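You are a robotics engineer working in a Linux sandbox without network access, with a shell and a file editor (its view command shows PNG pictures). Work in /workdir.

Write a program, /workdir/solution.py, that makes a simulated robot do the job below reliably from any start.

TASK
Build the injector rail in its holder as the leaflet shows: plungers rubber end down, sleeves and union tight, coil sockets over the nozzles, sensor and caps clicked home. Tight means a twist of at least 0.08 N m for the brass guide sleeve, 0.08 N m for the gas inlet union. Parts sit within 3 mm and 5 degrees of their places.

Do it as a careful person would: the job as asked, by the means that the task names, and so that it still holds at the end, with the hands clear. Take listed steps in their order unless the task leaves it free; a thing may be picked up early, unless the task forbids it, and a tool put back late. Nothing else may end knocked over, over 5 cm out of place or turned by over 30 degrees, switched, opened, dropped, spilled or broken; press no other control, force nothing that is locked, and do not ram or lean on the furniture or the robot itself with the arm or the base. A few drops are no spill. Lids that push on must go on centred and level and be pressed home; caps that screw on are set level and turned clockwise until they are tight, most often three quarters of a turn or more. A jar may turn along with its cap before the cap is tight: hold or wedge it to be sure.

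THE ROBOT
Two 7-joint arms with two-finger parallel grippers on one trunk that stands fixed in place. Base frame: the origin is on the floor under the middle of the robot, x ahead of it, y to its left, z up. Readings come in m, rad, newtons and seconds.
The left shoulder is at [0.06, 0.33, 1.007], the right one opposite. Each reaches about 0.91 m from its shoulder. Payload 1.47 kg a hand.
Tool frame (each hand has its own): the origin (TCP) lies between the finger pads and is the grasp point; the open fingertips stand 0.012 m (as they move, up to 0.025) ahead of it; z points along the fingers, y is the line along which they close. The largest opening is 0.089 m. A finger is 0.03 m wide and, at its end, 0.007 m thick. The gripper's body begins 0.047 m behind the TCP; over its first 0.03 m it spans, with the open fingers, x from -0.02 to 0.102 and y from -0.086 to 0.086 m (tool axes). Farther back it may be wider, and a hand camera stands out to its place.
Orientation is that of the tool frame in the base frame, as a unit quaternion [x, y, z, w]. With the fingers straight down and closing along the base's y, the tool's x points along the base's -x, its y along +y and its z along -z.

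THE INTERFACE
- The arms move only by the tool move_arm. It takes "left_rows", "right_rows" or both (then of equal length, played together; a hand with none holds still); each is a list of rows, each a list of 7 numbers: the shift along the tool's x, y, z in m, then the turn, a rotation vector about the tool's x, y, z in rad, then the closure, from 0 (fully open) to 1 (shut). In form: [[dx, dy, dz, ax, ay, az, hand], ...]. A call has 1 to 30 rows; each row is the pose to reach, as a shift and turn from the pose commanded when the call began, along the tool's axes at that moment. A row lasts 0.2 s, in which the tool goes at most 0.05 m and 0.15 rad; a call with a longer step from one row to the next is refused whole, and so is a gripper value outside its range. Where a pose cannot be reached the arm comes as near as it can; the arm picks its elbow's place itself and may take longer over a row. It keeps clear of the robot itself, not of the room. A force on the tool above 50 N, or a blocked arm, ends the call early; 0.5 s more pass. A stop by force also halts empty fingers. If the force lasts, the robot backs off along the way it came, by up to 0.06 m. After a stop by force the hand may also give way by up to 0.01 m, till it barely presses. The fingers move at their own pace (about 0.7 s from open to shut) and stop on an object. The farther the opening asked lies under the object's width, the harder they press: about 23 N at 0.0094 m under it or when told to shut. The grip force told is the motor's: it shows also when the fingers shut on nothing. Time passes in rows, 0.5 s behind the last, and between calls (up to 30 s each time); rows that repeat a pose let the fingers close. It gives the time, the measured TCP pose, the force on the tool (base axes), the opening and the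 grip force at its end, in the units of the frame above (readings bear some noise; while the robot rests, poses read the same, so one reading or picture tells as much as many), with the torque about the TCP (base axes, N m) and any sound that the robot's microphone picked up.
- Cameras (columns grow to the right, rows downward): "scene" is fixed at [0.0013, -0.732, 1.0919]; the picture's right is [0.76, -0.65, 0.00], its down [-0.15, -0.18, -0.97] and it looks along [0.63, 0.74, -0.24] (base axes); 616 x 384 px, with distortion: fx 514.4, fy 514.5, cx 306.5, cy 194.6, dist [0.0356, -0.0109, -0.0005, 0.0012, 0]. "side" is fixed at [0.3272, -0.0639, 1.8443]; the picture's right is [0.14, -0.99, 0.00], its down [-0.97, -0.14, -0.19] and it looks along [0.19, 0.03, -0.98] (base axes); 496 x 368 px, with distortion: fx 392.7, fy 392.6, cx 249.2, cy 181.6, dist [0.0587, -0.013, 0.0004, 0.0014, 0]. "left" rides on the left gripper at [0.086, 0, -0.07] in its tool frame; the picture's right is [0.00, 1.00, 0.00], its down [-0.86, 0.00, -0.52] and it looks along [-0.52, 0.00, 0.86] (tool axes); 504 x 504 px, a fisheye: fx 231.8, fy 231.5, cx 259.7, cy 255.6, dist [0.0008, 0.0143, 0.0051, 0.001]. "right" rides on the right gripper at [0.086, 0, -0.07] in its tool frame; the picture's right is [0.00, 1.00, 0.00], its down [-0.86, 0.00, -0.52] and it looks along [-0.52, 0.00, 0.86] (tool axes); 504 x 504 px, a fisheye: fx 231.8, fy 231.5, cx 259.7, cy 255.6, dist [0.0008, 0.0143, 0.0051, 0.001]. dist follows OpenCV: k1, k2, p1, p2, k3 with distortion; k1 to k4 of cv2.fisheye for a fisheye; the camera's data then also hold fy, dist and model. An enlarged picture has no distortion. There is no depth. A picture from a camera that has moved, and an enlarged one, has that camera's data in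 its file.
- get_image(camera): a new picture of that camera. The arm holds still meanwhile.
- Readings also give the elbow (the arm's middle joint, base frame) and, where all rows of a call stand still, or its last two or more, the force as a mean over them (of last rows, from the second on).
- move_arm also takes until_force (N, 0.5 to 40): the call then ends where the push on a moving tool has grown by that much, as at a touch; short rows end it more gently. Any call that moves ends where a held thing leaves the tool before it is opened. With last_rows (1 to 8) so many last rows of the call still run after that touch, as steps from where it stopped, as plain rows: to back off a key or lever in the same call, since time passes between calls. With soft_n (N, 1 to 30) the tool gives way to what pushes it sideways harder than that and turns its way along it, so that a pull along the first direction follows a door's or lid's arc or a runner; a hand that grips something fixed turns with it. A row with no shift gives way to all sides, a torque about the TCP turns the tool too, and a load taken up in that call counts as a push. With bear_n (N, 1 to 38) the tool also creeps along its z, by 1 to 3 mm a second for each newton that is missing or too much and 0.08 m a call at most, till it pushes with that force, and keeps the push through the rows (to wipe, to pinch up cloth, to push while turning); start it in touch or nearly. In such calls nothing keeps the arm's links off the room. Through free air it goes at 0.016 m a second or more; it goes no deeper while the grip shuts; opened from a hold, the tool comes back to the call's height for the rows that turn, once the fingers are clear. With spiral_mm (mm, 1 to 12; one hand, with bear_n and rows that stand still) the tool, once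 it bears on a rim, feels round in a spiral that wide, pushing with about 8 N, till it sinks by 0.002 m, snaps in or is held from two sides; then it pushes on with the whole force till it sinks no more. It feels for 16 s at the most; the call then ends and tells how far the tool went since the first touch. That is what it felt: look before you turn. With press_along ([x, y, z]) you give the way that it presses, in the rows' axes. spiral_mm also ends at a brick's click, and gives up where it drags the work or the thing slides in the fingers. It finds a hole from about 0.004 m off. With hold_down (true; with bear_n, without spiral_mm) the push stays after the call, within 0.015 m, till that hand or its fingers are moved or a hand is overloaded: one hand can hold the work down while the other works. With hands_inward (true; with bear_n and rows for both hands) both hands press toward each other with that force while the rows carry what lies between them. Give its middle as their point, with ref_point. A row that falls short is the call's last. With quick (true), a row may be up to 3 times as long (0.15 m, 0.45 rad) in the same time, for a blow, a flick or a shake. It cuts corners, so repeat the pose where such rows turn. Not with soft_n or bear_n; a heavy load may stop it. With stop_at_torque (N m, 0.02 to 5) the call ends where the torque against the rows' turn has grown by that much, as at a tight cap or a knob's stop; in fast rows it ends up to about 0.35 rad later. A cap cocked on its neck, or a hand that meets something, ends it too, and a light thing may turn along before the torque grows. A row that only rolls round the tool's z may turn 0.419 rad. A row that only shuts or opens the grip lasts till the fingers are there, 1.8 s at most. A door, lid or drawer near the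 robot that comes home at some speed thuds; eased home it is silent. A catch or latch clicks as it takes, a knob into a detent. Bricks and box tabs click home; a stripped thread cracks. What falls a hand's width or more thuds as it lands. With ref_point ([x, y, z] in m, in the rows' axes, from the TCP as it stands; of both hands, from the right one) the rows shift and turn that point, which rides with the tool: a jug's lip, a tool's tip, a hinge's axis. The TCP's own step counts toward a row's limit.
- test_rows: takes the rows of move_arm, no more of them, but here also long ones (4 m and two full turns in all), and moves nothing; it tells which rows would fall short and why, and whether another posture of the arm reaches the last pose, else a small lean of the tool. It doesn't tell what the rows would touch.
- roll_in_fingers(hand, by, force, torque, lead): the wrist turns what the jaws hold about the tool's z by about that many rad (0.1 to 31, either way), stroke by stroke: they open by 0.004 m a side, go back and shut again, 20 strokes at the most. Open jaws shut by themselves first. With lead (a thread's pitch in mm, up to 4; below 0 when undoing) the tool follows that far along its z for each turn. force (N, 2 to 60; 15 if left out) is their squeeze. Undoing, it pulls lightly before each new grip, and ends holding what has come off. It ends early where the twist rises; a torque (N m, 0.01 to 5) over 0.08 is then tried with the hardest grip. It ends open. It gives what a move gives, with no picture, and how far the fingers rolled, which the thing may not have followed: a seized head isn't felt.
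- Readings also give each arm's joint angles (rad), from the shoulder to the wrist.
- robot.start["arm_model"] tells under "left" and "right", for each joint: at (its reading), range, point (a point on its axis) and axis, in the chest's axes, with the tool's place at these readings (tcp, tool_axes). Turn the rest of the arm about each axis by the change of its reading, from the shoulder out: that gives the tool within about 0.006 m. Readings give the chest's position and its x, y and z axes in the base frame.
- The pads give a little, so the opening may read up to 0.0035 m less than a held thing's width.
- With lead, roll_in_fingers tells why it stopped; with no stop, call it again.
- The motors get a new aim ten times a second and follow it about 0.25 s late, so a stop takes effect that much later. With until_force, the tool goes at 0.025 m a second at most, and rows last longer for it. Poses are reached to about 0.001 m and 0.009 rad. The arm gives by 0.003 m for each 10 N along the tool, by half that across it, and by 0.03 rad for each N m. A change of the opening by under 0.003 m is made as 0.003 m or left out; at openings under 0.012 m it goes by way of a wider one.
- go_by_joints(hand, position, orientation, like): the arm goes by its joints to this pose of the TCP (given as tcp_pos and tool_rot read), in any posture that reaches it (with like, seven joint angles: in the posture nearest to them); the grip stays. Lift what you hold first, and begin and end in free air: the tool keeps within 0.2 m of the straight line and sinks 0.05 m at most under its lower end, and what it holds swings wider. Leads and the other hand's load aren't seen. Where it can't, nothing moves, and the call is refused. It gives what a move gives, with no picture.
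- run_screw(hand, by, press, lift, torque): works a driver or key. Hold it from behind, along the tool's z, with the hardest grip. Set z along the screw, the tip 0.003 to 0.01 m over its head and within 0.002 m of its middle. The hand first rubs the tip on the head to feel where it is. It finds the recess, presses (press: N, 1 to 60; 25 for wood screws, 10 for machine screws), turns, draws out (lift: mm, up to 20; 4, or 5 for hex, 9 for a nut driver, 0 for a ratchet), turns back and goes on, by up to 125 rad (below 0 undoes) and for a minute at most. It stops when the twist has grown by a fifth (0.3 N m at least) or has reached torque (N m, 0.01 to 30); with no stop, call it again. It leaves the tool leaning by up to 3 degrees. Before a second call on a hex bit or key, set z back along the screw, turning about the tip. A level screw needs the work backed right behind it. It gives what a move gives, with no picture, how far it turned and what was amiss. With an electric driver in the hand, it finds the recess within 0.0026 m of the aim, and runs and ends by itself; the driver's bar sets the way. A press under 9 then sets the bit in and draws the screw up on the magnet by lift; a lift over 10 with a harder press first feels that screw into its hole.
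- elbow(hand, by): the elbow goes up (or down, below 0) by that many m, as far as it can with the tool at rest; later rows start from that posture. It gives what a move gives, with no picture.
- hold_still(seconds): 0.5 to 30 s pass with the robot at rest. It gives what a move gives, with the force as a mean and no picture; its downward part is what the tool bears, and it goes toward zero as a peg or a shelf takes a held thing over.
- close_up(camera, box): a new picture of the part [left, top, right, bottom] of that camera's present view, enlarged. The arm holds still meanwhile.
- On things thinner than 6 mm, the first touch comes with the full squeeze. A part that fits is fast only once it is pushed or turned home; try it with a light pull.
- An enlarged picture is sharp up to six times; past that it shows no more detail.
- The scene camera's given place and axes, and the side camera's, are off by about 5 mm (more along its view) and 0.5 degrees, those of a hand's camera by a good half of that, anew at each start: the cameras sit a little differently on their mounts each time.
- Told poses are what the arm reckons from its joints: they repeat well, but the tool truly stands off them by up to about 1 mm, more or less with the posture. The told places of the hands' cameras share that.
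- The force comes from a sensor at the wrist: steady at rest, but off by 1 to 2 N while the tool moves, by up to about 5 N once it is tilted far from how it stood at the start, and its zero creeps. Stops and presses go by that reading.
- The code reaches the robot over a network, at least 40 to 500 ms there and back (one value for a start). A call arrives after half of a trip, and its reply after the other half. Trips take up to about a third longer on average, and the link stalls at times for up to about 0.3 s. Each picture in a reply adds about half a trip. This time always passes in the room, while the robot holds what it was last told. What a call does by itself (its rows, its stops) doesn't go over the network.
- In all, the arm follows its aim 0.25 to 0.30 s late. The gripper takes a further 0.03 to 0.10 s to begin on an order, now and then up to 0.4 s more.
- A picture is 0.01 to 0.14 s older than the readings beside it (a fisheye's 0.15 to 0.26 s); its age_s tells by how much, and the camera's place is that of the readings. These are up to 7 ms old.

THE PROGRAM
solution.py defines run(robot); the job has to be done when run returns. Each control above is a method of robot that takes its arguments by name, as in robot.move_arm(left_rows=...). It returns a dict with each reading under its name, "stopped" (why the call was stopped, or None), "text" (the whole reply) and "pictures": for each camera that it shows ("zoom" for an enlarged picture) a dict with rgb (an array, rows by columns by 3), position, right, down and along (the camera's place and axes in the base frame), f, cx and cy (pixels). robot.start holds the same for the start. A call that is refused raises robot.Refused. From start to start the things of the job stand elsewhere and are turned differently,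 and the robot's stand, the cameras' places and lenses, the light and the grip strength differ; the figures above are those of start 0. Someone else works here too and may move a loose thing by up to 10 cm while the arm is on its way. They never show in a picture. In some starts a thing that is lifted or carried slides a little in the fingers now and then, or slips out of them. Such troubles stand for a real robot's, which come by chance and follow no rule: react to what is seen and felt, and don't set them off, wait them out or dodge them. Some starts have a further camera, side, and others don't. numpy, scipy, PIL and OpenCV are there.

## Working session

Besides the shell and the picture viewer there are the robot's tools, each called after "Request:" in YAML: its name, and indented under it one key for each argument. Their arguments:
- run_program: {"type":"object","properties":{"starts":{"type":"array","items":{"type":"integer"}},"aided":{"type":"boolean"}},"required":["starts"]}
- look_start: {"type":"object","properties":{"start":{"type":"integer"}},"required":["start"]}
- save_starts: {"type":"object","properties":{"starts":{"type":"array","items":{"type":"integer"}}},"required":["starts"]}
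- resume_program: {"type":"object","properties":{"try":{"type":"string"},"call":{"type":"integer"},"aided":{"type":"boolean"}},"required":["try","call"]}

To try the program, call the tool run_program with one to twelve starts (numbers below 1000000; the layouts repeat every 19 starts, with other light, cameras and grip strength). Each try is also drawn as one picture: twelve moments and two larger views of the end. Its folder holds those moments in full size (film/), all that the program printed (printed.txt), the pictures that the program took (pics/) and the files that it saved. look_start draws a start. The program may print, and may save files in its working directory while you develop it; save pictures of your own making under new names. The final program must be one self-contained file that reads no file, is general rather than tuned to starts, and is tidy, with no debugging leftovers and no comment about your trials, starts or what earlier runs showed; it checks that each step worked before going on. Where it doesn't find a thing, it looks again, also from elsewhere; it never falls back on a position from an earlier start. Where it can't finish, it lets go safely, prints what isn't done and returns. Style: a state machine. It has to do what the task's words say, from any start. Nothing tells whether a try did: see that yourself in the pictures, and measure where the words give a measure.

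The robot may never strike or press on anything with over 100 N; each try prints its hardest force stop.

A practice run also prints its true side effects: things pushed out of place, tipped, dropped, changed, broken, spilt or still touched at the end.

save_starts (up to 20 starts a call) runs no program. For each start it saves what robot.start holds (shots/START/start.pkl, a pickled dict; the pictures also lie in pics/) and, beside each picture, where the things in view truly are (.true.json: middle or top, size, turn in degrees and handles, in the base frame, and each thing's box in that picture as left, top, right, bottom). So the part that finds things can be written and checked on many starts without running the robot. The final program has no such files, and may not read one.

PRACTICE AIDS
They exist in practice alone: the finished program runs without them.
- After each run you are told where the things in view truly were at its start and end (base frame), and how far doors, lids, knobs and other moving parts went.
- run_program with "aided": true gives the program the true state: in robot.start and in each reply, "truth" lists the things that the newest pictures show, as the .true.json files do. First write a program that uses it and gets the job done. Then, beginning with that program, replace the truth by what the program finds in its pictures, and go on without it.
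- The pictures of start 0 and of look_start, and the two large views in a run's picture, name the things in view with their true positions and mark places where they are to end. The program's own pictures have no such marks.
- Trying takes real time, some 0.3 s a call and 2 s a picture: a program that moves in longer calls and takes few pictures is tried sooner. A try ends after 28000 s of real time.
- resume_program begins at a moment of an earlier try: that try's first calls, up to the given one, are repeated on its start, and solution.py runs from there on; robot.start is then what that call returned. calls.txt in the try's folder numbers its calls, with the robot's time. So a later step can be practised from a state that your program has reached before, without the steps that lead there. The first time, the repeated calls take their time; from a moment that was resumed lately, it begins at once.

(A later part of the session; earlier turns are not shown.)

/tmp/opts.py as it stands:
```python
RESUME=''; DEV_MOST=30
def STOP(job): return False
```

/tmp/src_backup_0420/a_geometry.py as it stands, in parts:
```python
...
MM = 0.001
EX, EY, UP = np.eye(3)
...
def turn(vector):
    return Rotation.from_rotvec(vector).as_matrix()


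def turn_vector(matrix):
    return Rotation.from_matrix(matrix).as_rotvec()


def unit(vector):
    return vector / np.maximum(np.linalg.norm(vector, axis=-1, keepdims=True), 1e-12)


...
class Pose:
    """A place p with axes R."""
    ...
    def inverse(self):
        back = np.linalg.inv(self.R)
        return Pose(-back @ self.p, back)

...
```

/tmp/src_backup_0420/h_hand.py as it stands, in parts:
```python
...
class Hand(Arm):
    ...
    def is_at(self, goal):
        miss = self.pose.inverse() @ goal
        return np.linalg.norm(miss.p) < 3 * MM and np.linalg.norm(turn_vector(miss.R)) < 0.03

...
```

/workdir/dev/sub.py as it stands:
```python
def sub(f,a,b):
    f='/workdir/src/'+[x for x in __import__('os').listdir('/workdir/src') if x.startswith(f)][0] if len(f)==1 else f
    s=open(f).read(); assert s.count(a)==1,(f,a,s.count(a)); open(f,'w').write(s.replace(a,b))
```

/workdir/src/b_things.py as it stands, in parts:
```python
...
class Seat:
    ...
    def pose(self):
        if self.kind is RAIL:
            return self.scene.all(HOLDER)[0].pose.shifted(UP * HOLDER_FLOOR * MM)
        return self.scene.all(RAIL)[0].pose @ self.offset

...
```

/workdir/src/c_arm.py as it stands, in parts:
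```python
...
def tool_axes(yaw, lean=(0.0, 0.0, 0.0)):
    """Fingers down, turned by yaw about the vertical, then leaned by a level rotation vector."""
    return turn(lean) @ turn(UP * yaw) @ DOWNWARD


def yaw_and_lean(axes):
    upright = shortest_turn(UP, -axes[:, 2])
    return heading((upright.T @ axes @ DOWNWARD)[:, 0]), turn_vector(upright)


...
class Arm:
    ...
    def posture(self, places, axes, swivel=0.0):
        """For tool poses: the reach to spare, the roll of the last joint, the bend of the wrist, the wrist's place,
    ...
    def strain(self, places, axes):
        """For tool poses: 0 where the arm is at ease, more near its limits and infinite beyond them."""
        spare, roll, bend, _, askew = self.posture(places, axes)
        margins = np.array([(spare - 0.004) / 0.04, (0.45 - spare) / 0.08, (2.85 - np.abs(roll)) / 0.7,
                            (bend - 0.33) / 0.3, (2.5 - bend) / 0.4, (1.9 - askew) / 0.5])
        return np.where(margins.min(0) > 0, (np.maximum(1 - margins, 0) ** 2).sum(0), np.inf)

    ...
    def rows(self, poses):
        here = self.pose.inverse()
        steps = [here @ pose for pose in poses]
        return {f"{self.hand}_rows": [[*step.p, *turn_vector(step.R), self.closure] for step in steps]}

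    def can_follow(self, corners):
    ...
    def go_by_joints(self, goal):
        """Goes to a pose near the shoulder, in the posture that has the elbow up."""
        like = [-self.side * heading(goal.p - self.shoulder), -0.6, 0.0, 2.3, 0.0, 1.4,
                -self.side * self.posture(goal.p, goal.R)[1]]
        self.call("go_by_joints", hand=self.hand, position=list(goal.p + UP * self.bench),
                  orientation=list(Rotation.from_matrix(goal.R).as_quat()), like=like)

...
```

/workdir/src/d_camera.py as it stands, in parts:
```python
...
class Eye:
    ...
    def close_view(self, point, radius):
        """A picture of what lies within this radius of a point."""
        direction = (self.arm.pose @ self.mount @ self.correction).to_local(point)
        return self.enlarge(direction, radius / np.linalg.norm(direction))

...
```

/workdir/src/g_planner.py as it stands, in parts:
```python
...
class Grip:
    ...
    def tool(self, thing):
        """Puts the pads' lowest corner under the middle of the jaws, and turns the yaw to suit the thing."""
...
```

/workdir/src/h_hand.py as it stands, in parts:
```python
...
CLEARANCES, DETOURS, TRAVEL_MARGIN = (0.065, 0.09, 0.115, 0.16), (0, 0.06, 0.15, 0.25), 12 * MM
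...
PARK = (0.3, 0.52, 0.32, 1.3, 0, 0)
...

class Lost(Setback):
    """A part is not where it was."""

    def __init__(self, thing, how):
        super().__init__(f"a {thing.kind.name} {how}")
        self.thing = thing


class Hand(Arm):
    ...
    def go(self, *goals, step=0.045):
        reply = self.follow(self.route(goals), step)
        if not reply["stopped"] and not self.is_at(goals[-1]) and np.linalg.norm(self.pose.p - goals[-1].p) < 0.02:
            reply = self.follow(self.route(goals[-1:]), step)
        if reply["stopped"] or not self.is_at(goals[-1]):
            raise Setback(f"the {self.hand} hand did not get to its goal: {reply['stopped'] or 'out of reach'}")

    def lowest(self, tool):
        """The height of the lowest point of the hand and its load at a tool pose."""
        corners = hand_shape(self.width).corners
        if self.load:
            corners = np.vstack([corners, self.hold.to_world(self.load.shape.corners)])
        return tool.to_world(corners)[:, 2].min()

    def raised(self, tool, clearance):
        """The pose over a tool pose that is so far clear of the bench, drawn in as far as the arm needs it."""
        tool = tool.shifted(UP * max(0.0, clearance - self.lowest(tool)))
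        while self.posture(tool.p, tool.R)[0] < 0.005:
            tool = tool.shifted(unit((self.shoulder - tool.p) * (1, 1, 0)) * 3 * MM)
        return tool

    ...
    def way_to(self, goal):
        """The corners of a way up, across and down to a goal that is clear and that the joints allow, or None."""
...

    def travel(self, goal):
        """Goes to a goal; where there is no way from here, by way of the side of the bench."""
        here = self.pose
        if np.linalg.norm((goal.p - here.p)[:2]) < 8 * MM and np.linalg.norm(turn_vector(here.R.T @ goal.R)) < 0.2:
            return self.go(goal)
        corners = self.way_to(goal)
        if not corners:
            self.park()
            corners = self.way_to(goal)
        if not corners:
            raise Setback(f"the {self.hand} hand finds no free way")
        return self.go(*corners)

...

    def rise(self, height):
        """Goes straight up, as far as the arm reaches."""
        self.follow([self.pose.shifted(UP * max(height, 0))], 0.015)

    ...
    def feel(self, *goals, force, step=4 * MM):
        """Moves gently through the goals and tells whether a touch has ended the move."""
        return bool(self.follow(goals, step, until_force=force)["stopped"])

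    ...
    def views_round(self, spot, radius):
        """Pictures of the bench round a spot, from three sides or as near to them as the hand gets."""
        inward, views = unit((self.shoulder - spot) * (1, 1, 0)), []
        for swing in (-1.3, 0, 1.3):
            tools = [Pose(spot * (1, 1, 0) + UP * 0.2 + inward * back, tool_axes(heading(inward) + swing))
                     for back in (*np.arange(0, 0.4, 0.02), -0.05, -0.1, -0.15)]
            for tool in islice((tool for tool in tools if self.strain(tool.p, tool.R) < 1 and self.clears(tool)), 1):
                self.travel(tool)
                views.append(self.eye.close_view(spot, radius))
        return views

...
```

```bash
cd /workdir; python - <<'E'
exec(open('dev/sub.py').read())
sub('c','''        here = self.pose.inverse()
        steps = [here @ pose for pose in poses]
        return {f"{self.hand}_rows": [[*step.p, *turn_vector(step.R), self.closure] for step in steps]}
''','''        """Poses as rows, with turn vectors that run on smoothly past half a turn."""
        here, swing, rows = self.pose.inverse(), np.zeros(3), []
        for step in (here @ pose for pose in poses):
            short = turn_vector(step.R)
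            long = short - 2 * np.pi * unit(short)
            swing = long if np.linalg.norm(long - swing) < np.linalg.norm(short - swing) else short
            rows.append([*step.p, *swing, self.closure])
        return {f"{self.hand}_rows": rows}
''')
sub('c','''        spare, roll, bend, _, askew = self.posture(places, axes)''','''        spare, roll, bend, wrist, askew = self.posture(places, axes)
        from_other_arm = np.linalg.norm(wrist - self.shoulder * (1, -1, 1), axis=-1)''')
sub('c','''(2.5 - bend) / 0.4, (1.9 - askew) / 0.5])''','''(2.5 - bend) / 0.4, (1.9 - askew) / 0.5, (from_other_arm - 0.28) / 0.08])''')
s=open('src/h_hand.py').read(); a=s.index('    def travel(self'); b=s.index('    def rise(self')
s=s[:a]+'''    def hub(self, tool):
        """The pose high over the bench's near side that leads to a tool pose, with the fingers down."""
        foot = self.shoulder * (1, 1, 0)
        outward = unit(np.array([max(tool.p[0], 0.5), tool.p[1], 0]) - foot)
        return Pose(foot + 0.42 * outward + 0.25 * UP, tool_axes(yaw_and_lean(tool.R)[0]))

    def swing_to(self, station):
        """Gets well clear of the bench, then goes by the joints to a station as high, which untwists the arm."""
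        if self.lowest(self.pose) < CLEARANCES[-1]:
            hub = self.hub(self.pose)
            if corners := self.way_to(hub):
                self.go(*corners)
            else:
                self.feel(self.raised(self.pose, CLEARANCES[-1]), Pose(hub.p, self.pose.R), force=8, step=5 * MM)
        if self.lowest(self.pose) < CLEARANCES[-2]:
            raise NoWay(f"the {self.hand} hand cannot get clear of the bench")
        self.go_by_joints(station)

    def travel(self, goal):
        """Goes to a goal; where there is no way from here, from a fresh posture."""
        here = self.pose
        if np.linalg.norm((goal.p - here.p)[:2]) < 8 * MM and np.linalg.norm(turn_vector(here.R.T @ goal.R)) < 0.2:
            return self.go(goal)
        corners = self.way_to(goal)
        if not corners:
            self.swing_to(self.hub(goal))
            corners = self.way_to(goal)
        if not corners:
            raise NoWay(f"the {self.hand} hand finds no free way")
        return self.go(*corners)

    def station(self, x, y, z, yaw, lean_x, lean_y):
        return Pose((x, y * self.side, z), tool_axes(yaw * self.side, (lean_x * self.side, lean_y, 0)))

    def park(self):
        """Goes to the side of the bench and untwists the arm."""
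        station = self.station(*PARK)
        if not self.is_at(station) and (corners := self.way_to(station)):
            self.go(*corners)
        if self.twist > 0.3 or not self.is_at(station):
            self.swing_to(station)

'''+s[b:]
open('src/h_hand.py','w').write(s)
sub('h','''class Lost(Setback):''','''class NoWay(Setback):
    """A hand cannot get to a goal."""


class Lost(Setback):''')
sub('h','''                self.travel(tool)
                views.append(self.eye.close_view(spot, radius))
''','''                with suppress(NoWay):
                    self.travel(tool)
                    views.append(self.eye.close_view(spot, radius))
''')
E
grep -B3 -A12 'a sensor was dropped' runs/028_start5/trace.txt | sed -E 's/ +/ /g' | cut -c1-170 | head -24; tail -22 runs/028_start16/trace.txt | sed -E 's/ +/ /g' | cut -c1-170
```

```text
 measure sensor share 0.82 n 1 first 0.82 d [ 0.04 0.02 -0.33] [0.01 0.01 0.05]
 383 move_arm {} left hand out of reach, approached as far as the arm can: row 4 (row 4: the arm is stretched; short by 0.008 m and 0.035 rad) w32.0 [0.1 0.2 0.2] 
 CHAOS at [0.77 0.47 0.05]
!! grasp: a sensor was dropped on purpose
RECOVER call 383 t 911 real 498
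 385 move_arm {'until_force': 8} left hand out of reach, approached as far as the arm can: row 7 (row 7: the arm is stretched; short by 0.006 m and 0.0 rad) w32.0 [0.2 0.
SEARCH call 385 t 914 real 499
 found []
 found []
 found []
 found []
 found []
 found []
 test_rows 6 left hand would fall short: row 5, 6 (row 5: joint 7 at its end (1 is at the shoulder); short by 0.028 m and 1.414 rad; another posture of the arm rea [-0.28
 test_rows 8 left hand would fall short: row 6, 7, 8 (row 6: joint 7 at its end (1 is at the shoulder); short by 0.025 m and 1.309 rad; another posture of the arm [-0.28 
 test_rows 8 left hand would fall short: row 6, 7, 8 (row 6: joint 7 at its end (1 is at the shoulder); short by 0.021 m and 1.187 rad; another posture of the arm [-0.28 
 1101 move_arm {} w35.6 [-0.5 1.3 -0.8] 
VERIFY call 1101 t 2280 real 1071
 work share 0.69 [ 0.28 -0.37 0.19] [-0.01 -0.01 0.07]
 measure coil share 0.80 n 1 first 0.80 d [-0.53 -0.05 0.85] [ 0.21 -0.43 -0.23]
PLAN call 1102 t 2280 real 1072
APPROACH call 1102 t 2280 real 1072 coil [ 0.78 -0.1 0.02] tilt 0 right jaws 0 lean 20 open 42.0 -> [ 0.5 -0. 0. ]
 measure coil share 0.28 n 1 first 0.28 d [0. 0. 0.] [0. 0. 0.]
!! approach: a coil is not where it was
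RECOVER call 1108 t 2296 real 1076
SEARCH call 1110 t 2301 real 1077
 found []
 found []
 found []
 found []
 found []
 found [('coil', array([ 0.79, -0.09, 0.02]), 90)]
PLAN call 1168 t 2408 real 1120
PLAN call 1168 t 2408 real 1121
!! There is no way to bring a coil to its seat.
FINISH call 1168 t 2408 real 1121
!! Not done: coil B, cap A, cap B, cap C, cap D
!! real 1123 s, cpu 119 s
```

```bash
cd /workdir && ls && wc -l src/*.py dev/*.py && cat dev/b.sh && cat dev/build.sh
```

```text
__pycache__
data
dev
pics
runs
shots
solution.py
src
start0
   229 src/a_geometry.py
   215 src/b_things.py
   169 src/c_arm.py
   217 src/d_camera.py
   183 src/e_vision.py
   213 src/f_scene.py
   246 src/g_planner.py
   228 src/h_hand.py
   335 src/i_job.py
     6 src/z_run.py
    62 dev/cal0.py
    66 dev/cal1.py
    20 dev/chaos.py
    23 dev/col0.py
    13 dev/harness.py
    25 dev/lib.py
    13 dev/m1.py
    10 dev/m2.py
    12 dev/m3.py
    23 dev/m4.py
    18 dev/m5.py
    11 dev/m6.py
    67 dev/meas.py
     5 dev/mj.py
    16 dev/mont.py
    14 dev/pic.py
    32 dev/pk.py
    28 dev/pl.py
    22 dev/pl2.py
     7 dev/pl3.py
    28 dev/replay.py
     3 dev/sub.py
    21 dev/survey_x.py
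     9 dev/t0.py
    31 dev/t1.py
    10 dev/t2.py
     3 dev/t3.py
    21 dev/t4.py
     8 dev/t5.py
    28 dev/t6.py
    11 dev/t7.py
     9 dev/t8.py
    65 dev/trace.py
    10 dev/x1.py
    20 dev/x2.py
    18 dev/x3.py
    12 dev/x4.py
    11 dev/x5.py
    40 dev/x6.py
    22 dev/x7.py
    16 dev/x8.py
    14 dev/x9.py
    81 dev/xc.py
    72 dev/xlib.py
  3091 total
#!/bin/bash
# b.sh [resume pickle] [stop expr] [most setbacks]
cd /workdir; echo "RESUME='$1'; DEV_MOST=${3:-8}
def STOP(job): return ${2:-False}" > /tmp/opts.py; dev/build.sh /tmp/opts.py dev/trace.py $4
#!/bin/bash
# usage: build.sh [dev script]
cd /workdir
cat src/[a-y]_*.py > solution.py
if [ -n "$1" ]; then cat dev/pk.py dev/harness.py "$@" >> solution.py; fi
python -m py_compile solution.py && echo built $(wc -l < solution.py)
```

```bash
cd /workdir && cat src/a_*.py src/b_*.py
```

```text
"""Builds the four-cylinder injector rail in its holder, step by step as the leaflet shows.

The hand cameras are calibrated against the bench, every thing is found by colour and then measured by
fitting its edges, and a state machine takes each part from where it rests to its seat.
Lengths are in m, except in the drawings of the shapes, which are in mm.
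"""
from contextlib import suppress
from dataclasses import dataclass
from enum import Enum, auto
from functools import cached_property, lru_cache
from itertools import islice

import cv2
import numpy as np
from scipy.optimize import least_squares
from scipy.spatial import cKDTree
from scipy.spatial.transform import Rotation

MM = 0.001
EX, EY, UP = np.eye(3)
HANDS = ("left", "right")


# ---------------------------------------------------------------- poses

def turn(vector):
    return Rotation.from_rotvec(vector).as_matrix()


def turn_vector(matrix):
    return Rotation.from_matrix(matrix).as_rotvec()


def unit(vector):
    return vector / np.maximum(np.linalg.norm(vector, axis=-1, keepdims=True), 1e-12)


def level(angle):
    """The level direction at this angle from the base's x."""
    return np.array([np.cos(angle), np.sin(angle), 0.0])


def heading(vector):
    return float(np.arctan2(vector[1], vector[0]))


def angle_between(a, b):
    return float(np.arccos(np.clip(unit(a) @ unit(b), -1, 1)))


def grid(*axes):
    """Every combination of the given values, one to a row."""
    return np.stack(np.meshgrid(*axes, indexing="ij"), -1).reshape(-1, len(axes))


def shortest_turn(a, b):
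    """The smallest rotation that takes direction a to direction b."""
    return turn(unit(np.cross(a, b)) * angle_between(a, b))


class Pose:
    """A place p with axes R."""

    def __init__(self, p=(0, 0, 0), R=None):
        self.p = np.array(p, float)
        self.R = np.eye(3) if R is None else np.array(R, float)

    def __matmul__(self, other):
        return Pose(self.p + self.R @ other.p, self.R @ other.R)

    def inverse(self):
        back = np.linalg.inv(self.R)
        return Pose(-back @ self.p, back)

    def to_world(self, points):
        return np.asarray(points) @ self.R.T + self.p

    def to_local(self, points):
        return (np.asarray(points) - self.p) @ self.R

    def shifted(self, shift):
        return Pose(self.p + shift, self.R)

    def turned(self, matrix, about):
        return Pose(about + matrix @ (self.p - about), matrix @ self.R)

    @property
    def axis(self):
        return self.R[:, 2]


# ---------------------------------------------------------------- shapes

class Solid:
    """A convex solid between two matching rings of corners. Of a smooth one's sides only the outline shows."""

    def __init__(self, low, high, smooth=False):
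        self.low, self.high, self.smooth = np.array(low, float) * MM, np.array(high, float) * MM, smooth
        self.corners = np.vstack([self.low, self.high])
        middle = self.corners.mean(0)
        sides = np.cross(np.roll(self.low, -1, 0) - self.low, self.high - self.low)
        ends = [np.cross(ring[1] - ring[0], ring[2] - ring[1]) for ring in (self.low, self.high)]
        normals = unit(np.vstack([sides, *ends]))
        anchors = np.vstack([self.low, self.low[0], self.high[0]])
        self.normals = normals * np.sign(((anchors - middle) * normals).sum(1))[:, None]
        self.offsets = (self.normals * anchors).sum(1)

    def moved(self, shift, swing=(0, 0, 0)):
        place = Pose(shift, turn(swing))
        return Solid(place.to_world(self.low / MM), place.to_world(self.high / MM), self.smooth)

    def edges(self):
        """Each edge as its two ends, the normals of its two faces and whether it is sharp."""
        count = len(self.low)
        for i in range(count):
            after, side = (i + 1) % count, self.normals[i]
            yield self.low[i], self.low[after], side, self.normals[count], True
            yield self.high[i], self.high[after], side, self.normals[count + 1], True
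            yield self.low[i], self.high[i], side, self.normals[(i - 1) % count], not self.smooth

    def triangles(self):
        """Its faces as triangles, each with its normal as a fourth row."""
        count = len(self.low)
        for i in range(count):
            after = (i + 1) % count
            yield self.low[i], self.low[after], self.high[i], self.normals[i]
            yield self.low[after], self.high[after], self.high[i], self.normals[i]
            yield self.low[i], self.low[after], self.low.mean(0), self.normals[count]
            yield self.high[i], self.high[after], self.high.mean(0), self.normals[count + 1]


def ring(radius, z, x=0.0, corners=24):
    angles = np.arange(corners) * 2 * np.pi / corners
    return np.c_[x + radius * np.cos(angles), radius * np.sin(angles), np.full(corners, z)]


def lathe(*profile, x=0.0, corners=24):
    """A turned body from its (radius, z) profile."""
    swell = 1 + (np.pi / corners) ** 2 / 3
    return [Solid(ring(r0 * swell, z0, x, corners), ring(r1 * swell, z1, x, corners), True)
            for (r0, z0), (r1, z1) in zip(profile, profile[1:]) if z1 > z0]


def hexagon(across, z0, z1):
    radius = across / np.sqrt(3)
    return Solid(ring(radius, z0, corners=6), ring(radius, z1, corners=6))


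def prism(x0, x1, outline):
    """A bar along x with this (y, z) outline."""
    return Solid([(x0, *corner) for corner in outline], [(x1, *corner) for corner in outline])


def box(x0, x1, y0, y1, z0, z1):
    return prism(x0, x1, [(y0, z0), (y1, z0), (y1, z1), (y0, z1)])


class Shape:
    """Convex solids listed by their colour, and the rims (radius, x, z, which way they face) of holes along z."""

    def __init__(self, rims=(), spacing=1.5, **paints):
        self.rims, self.spacing = rims, spacing * MM
        self.solids = [solid for solids in paints.values() for solid in solids]
        self.colours = [colour for colour, solids in paints.items() for _ in solids]
        self.normals = np.vstack([solid.normals for solid in self.solids]).astype(np.float32)
        self.offsets = np.concatenate([solid.offsets for solid in self.solids]).astype(np.float32)
        self.firsts = np.cumsum([0] + [len(solid.offsets) for solid in self.solids[:-1]])
        self.corners = np.vstack([solid.corners for solid in self.solids])
        bulks = [np.ptp(solid.corners, axis=0).prod() for solid in self.solids]
        self.middle = np.average([solid.corners.mean(0) for solid in self.solids], 0, bulks)
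        self.radius = np.linalg.norm(self.corners - self.middle, axis=1).max()

    @cached_property
    def edges(self):
        """Points along all edges, with their tangents, their two faces' normals, their sharpness and their length."""
        edges = [edge for solid in self.solids for edge in solid.edges()]
        for radius, x, z, facing in self.rims:
            rim = ring(radius * 1.006, z, x) * MM
            edges += [(a, b, facing * UP, facing * UP, True) for a, b in zip(rim, np.roll(rim, -1, 0))]
        starts, ends, first, second, sharp = (np.array(column) for column in zip(*edges))
        lengths = np.linalg.norm(ends - starts, axis=1)
        counts = np.maximum(1, np.round(lengths / self.spacing)).astype(int)
        edge = np.repeat(np.arange(len(counts)), counts)
        part = np.concatenate([(np.arange(count) + 0.5) / count for count in counts])
        return (starts[edge] + (ends - starts)[edge] * part[:, None], unit(ends - starts)[edge],
                first[edge], second[edge], sharp[edge], (lengths / counts)[edge])

    @cached_property
    def skin(self):
        """Points spread evenly over the outside, with their normals and colours."""
        faces = [(face, colour) for solid, colour in zip(self.solids, self.colours) for face in solid.triangles()]
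        a, b, c, normals = np.array([face for face, _ in faces]).transpose(1, 0, 2)
        areas = np.cumsum(np.linalg.norm(np.cross(b - a, c - a), axis=1)) / 2
        steps = np.arange(int(areas[-1] / (1.5 * self.spacing) ** 2)) + 0.5
        face = np.searchsorted(areas, steps / len(steps) * areas[-1])
        u, v = np.sqrt(steps * 0.7549 % 1)[:, None], (steps * 0.5698 % 1)[:, None]
        points = a[face] + u * (b - a)[face] + u * v * (c - b)[face]
        outside = self.distance(points + 0.2 * MM * normals[face]) > 0
        for radius, x, z, _ in self.rims:
            outside &= np.linalg.norm(points / MM - (x, 0, z), axis=1) > radius
        return points[outside], normals[face][outside], np.array([colour for _, colour in faces])[face][outside]

    @cached_property
    def cloud(self):
        """Points on its faces and sharp edges, to check clearances with."""
        return np.vstack([self.skin[0], self.edges[0][self.edges[4]]])

    def hides(self, points, eye, grow=-0.12 * MM):
        """Which of these points the shape covers, seen from the eye (all in its own frame)."""
        near = points.astype(np.float32) @ self.normals.T - self.offsets - np.float32(grow)
        far = eye.astype(np.float32) @ self.normals.T - self.offsets - np.float32(grow)
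        with np.errstate(divide="ignore", invalid="ignore"):
            crossing = near / (near - far)
        enter = np.where(near > 0, np.where(far > 0, 2, crossing), 0)
        leave = np.where((near <= 0) & (far > 0), crossing, 1)
        return (np.maximum.reduceat(enter, self.firsts, 1) < np.minimum.reduceat(leave, self.firsts, 1)).any(1)

    def edges_seen(self, eye):
        """The points, tangents and lengths of the edges that show from the eye."""
        points, tangents, first, second, sharp, lengths = self.edges
        first, second = (((eye - points) * normals).sum(1) > 0 for normals in (first, second))
        index = np.flatnonzero((first != second) | (first & sharp))
        index = index[~self.hides(points[index], eye)]
        return points[index], tangents[index], lengths[index]

    def distance(self, points):
        """How far points of its own frame are from the shape, at least; below zero inside."""
        beyond = points.astype(np.float32) @ self.normals.T - self.offsets
        return np.maximum.reduceat(beyond, self.firsts, 1).min(1)


# ---------------------------------------------------------------- the things of the job

class Kind:
    """A sort of thing.

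    rests: each (tilt, spin) in degrees in which it can rest besides upright.
    jaws: where it can be gripped, as (closing direction, width, middle); the first is the grip for seating it.
    A turned thing looks the same all round its z, and a closing direction of None is any across that.
    """

    def __init__(self, name, count, shape, rests=(), jaws=(), turned=False):
        self.name, self.count, self.shape, self.turned = name, count, shape, turned
        self.jaws = [(closing, width * MM, np.array(middle) * MM) for closing, width, middle in jaws]
        self.rests = []
        for tilt, spin in ((0, 0), *rests):
            axes = turn(EY * np.radians(tilt)) @ turn(UP * np.radians(spin))
            self.rests.append(Pose(-axes @ shape.middle * (1, 1, 0) - UP * (shape.corners @ axes[2]).min(), axes))


class Thing:
    """One thing, where it was last seen."""

    def __init__(self, kind, pose):
        self.kind, self.shape, self.pose = kind, kind.shape, pose

    @property
    def middle(self):
        return self.pose.to_world(self.shape.middle)

    @property
    def bottom(self):
        return self.pose.to_world(self.shape.corners)[:, 2].min()

    @property
    def top(self):
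        return self.pose.to_world(self.shape.corners)[:, 2].max()

    @property
    def tilt(self):
        return angle_between(self.pose.axis, UP)

    @property
    def nearest_rest(self):
        """The way of resting that it is nearest to."""
        rests = self.kind.rests
        if self.kind.turned:
            spin = Pose(R=turn(UP * (np.pi - heading(self.pose.R[2]))))
            rests = [Pose(R=turn(EY * angle_between(rest.axis, UP))) @ spin for rest in rests]
        return max(rests, key=lambda rest: rest.R[2] @ self.pose.R[2])

    @property
    def settling(self):
        """The turn that takes it into its nearest rest."""
        return shortest_turn(self.pose.R @ self.nearest_rest.R[2], UP)

    def settled(self):
        """The thing as it will rest when it is let go on the bench."""
        corners = self.pose.to_world(self.shape.corners)
        tipped = Thing(self.kind, self.pose.turned(self.settling, corners[np.argmin(corners[:, 2])]))
        return Thing(self.kind, tipped.pose.shifted(-UP * tipped.bottom))


def wall(x0, x1, inner, outer):
    """A wall of the holder, chamfered on its inner side."""
    return prism(x0, x1, [(inner, 8), (outer, 8), (outer, 22), (inner + 2 * np.sign(inner), 22), (inner, 20)])


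def round_jaws(width, heights, length):
    """Grips across a turned part at these heights, and the one from end to end."""
    return [*((None, width, (0, 0, height)) for height in heights), (UP, length, (0, 0, length / 2))]


STATIONS = (-63, -21, 21, 63)
SENSOR_PORT, UNION_PORT = -104.5, 104.5
RAIL_HEIGHT, HOLDER_FLOOR, BLOCK_HEIGHT, BLOCK_HOLE_FLOOR = 30, 8, 22, 10
BLOCK_HOLES = (-72, -36, 0, 36, 72)

LEAFLET = Kind("leaflet", 1, Shape(spacing=8, steel=[prism(-212, 212, [(0, 0), (190, 0), (147, 265)])]))
HOLDER = Kind("holder", 1, Shape(
    spacing=2.5,
    black=[box(-150, 150, -31.2, 31.2, 0, HOLDER_FLOOR), wall(-121, 121, 17.4, 25),
           wall(-121, -90.7, -17.4, -25), wall(90.7, 121, -17.4, -25),
           *(wall(-25, 25, 120.7, 129.6).moved((0, 0, 0), UP * side * np.pi / 2) for side in (-1, 1))],
    steel=[*lathe((7.8, 8), (7.8, 9.5), x=-140.6), *lathe((7.8, 8), (7.8, 9.5), x=140.6)]))
BLOCK = Kind("block", 1, Shape(
    [(7, x, BLOCK_HEIGHT, 1) for x in BLOCK_HOLES], 2.5, wood=[box(-90, 90, -26, 26, 0, BLOCK_HEIGHT)]))
RAIL = Kind("rail", 1, Shape(
    [(6.4, SENSOR_PORT, RAIL_HEIGHT, 1), (8.2, UNION_PORT, RAIL_HEIGHT, 1),
     *((9.6, x, RAIL_HEIGHT, 1) for x in STATIONS)], 2,
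    steel=[box(-120, 120, -17, 17, 0, RAIL_HEIGHT)],
    brass=[solid.moved((x, -17, 10.5), EX * np.pi / 2) for x in STATIONS
           for solid in lathe((5, 0), (5, 4), (3, 4), (3, 19), corners=12)]),
    [(90, -90)], [(EY, 34, (0, 0, 24.5)), (UP, 30, (0, -14, 15))])
PLUNGER = Kind("plunger", 4, Shape(
    spacing=1.2, black=lathe((5, 0), (5.5, 0.5), (5.5, 1.5)), steel=lathe((6, 1.5), (6, 35), (5.1, 36))),
    [(90, 0), (180, 0)], round_jaws(12, (30, 26, 18, 8), 36), turned=True)
SLEEVE = Kind("sleeve", 4, Shape(
    [(6.6, 0, 0, -1)],
    brass=[*lathe((8.2, 0), (9, 0.8), (9, 6)), hexagon(22, 6, 14),
           *lathe((8, 14), (8, 44), (7, 45), (5, 45), (5, 51), (4, 52))]),
    [(95.6, 30)], round_jaws(16, (37, 33, 28, 41), 52), turned=True)
SENSOR = Kind("sensor", 1, Shape(
    brass=lathe((5.2, 0), (6, 0.8), (6, 10)), blue=lathe((10, 10), (10, 22.7), (8.7, 24), (7, 24), (7, 34.5))),
    [(90, 0)], round_jaws(20, (21, 18, 24.5), 34.5), turned=True)
UNION = Kind("union", 1, Shape(
    steel=[*lathe((7.2, 0), (8, 0.8), (8, 6)), hexagon(21, 6, 16),
           *lathe((6, 16), (6, 22.5), (7, 22.5), (5.8, 29), (7, 29), (5.8, 35.5), (7, 35.5), (5.8, 42))]),
    [(97, 30)], round_jaws(13.5, (27, 32, 36), 42), turned=True)
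COIL = Kind("coil", 4, Shape(
    [(8.2, 0, 30.5, 1), (8.2, 0, 0, -1)],
    brass=[box(-12, 12, -13, 15.5, 0, 1.5), box(-12, 12, -13, 15.5, 29, 30.5), box(-12, 12, 13.5, 15.5, 1.5, 29)],
    red=[box(-14, 14, -15, 13.5, 1.5, 29)], black=[box(-8, 8, -27, -15, 17, 26.4)]),
    [(90, 0), (90, 180), (90, -90), (180, 0)],
    [(EX, 28, (0, 0, 26.5)), (EY, 42.5, (0, -5.75, 23)), (EX, 28, (0, 0, 7))])
CAP = Kind("cap", 4, Shape([(5.2, 0, 0, -1)], 1.2, black=lathe((9.9, 0), (9.9, 10.5), (8.4, 12))),
           [(90, 0), (180, 0)], round_jaws(19.8, (9.5, 3), 12), turned=True)
SMALL_PARTS = (COIL, SENSOR, SLEEVE, UNION, CAP, PLUNGER)
KINDS = (LEAFLET, HOLDER, BLOCK, RAIL, *SMALL_PARTS)


@dataclass
class Step:
    """A step of the leaflet, in mm: its places along the rail and the height of a part's foot when it is home,
    when it first meets what it goes into, and when it is in but not yet fastened."""
    kind: Kind
    places: tuple
    home: float
    entry: float
    loose: float
    fastening: str = None


STEPS = (
    Step(RAIL, (0,), 0, 14, 0),
    Step(PLUNGER, STATIONS, 14, 30, 14),
    Step(SLEEVE, STATIONS, 25, 50, 29, "screw"),
    Step(SENSOR, (SENSOR_PORT,), 20, 30, 22, "click"),
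    Step(UNION, (UNION_PORT,), 24, 30, 28.5, "screw"),
    Step(COIL, STATIONS, 39, 77, 39),
    Step(CAP, STATIONS, 70, 77, 71, "click"))


class Seat:
    """The place of one part in the finished rail. depth and slack are its entry and its loose height over home."""

    def __init__(self, step, place, scene):
        self.kind, self.fastening, self.scene = step.kind, step.fastening, scene
        self.offset = Pose(np.array([place, 0, step.home]) * MM)
        self.depth, self.slack = (step.entry - step.home) * MM, (step.loose - step.home) * MM
        self.name = step.kind.name + (f" {'ABCD'[step.places.index(place)]}" if len(step.places) > 1 else "")
        self.part = None

    @property
    def pose(self):
        if self.kind is RAIL:
            return self.scene.all(HOLDER)[0].pose.shifted(UP * HOLDER_FLOOR * MM)
        return self.scene.all(RAIL)[0].pose @ self.offset

    def pose_for(self, thing, height=0.0):
        """The pose of a part at a height over home; a turned one keeps its spin."""
        home = self.pose
        axes = shortest_turn(thing.pose.axis, home.axis) @ thing.pose.R if self.kind.turned else home.R
        return Pose(home.p + home.axis * height, axes)

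    def misses(self, thing):
        """How far a part is beside its seat, how high over it, and by what angle it is turned from it."""
        miss = self.pose_for(thing).inverse() @ thing.pose
        return np.linalg.norm(miss.p[:2]), miss.p[2], np.linalg.norm(turn_vector(miss.R))

    def take(self, part):
        """Counts a part as home. The rail stays where it was measured; the others are centred on their places."""
        self.part, home = part, self.pose
        axes = shortest_turn(part.pose.axis, home.axis) @ part.pose.R
        part.pose = Pose((*part.pose.p[:2], home.p[2]) if self.kind is RAIL else home.p, axes)

    def holds(self, thing):
        """Whether a part is in this seat at all, home or not."""
        aside, height, _ = self.misses(thing)
        return thing.kind is self.kind and aside < 2.5 * MM and height < self.depth and thing.tilt < np.radians(6)


# ---------------------------------------------------------------- the gripper's shape

WRIST = Shape(steel=lathe((35, -55), (55, -25), (55, 25), (35, 55), corners=8))


def finger_tip(opening):
    """How far ahead of the TCP the fingertips stand."""
    return np.sqrt(0.055 ** 2 - (opening / 2 - 0.009) ** 2) - 0.0297


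@lru_cache(maxsize=None)
def _hand_shapes(opening):
    half, tip = opening / 2, finger_tip(opening * MM) / MM
    pad = [(-16, tip - 40), (16, tip - 40), (16, tip - 2), (14, tip), (-14, tip), (-16, tip - 2)]
    links = [(half + 3, tip - 40), (half + 17, tip - 36), (half + 42, tip - 64), (45, -98), (10, -80)]
    finger = [Solid(*([(x, y, z) for x, z in pad] for y in (half, half + 6.5))),
              box(-8, 8, half + 6.5, half + 13, tip - 40, tip - 14), prism(-17, 17, links)]
    palm = Solid(*([(x * a, y * b, z) for a, b in ((1, 1), (1, -1), (-1, -1), (-1, 1))]
                   for x, y, z in ((20, 45, -47), (38, 55, -115))))
    front = finger + [solid.moved((0, 0, 0), UP * np.pi) for solid in finger] + [palm]
    rear = [*lathe((48, -300), (48, -115), corners=8), box(62, 103, -25, 25, -100, -47), box(20, 70, -15, 15, -140, -75)]
    return Shape(black=front), Shape(black=front + rear)


def finger_shape(opening):
    """What the hand camera sees of its gripper, in the tool frame."""
    return _hand_shapes(round(opening / MM * 2) / 2)[0]


def hand_shape(opening):
    """The whole gripper with its camera, in the tool frame."""
    return _hand_shapes(round(opening / MM * 2) / 2)[1]
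```

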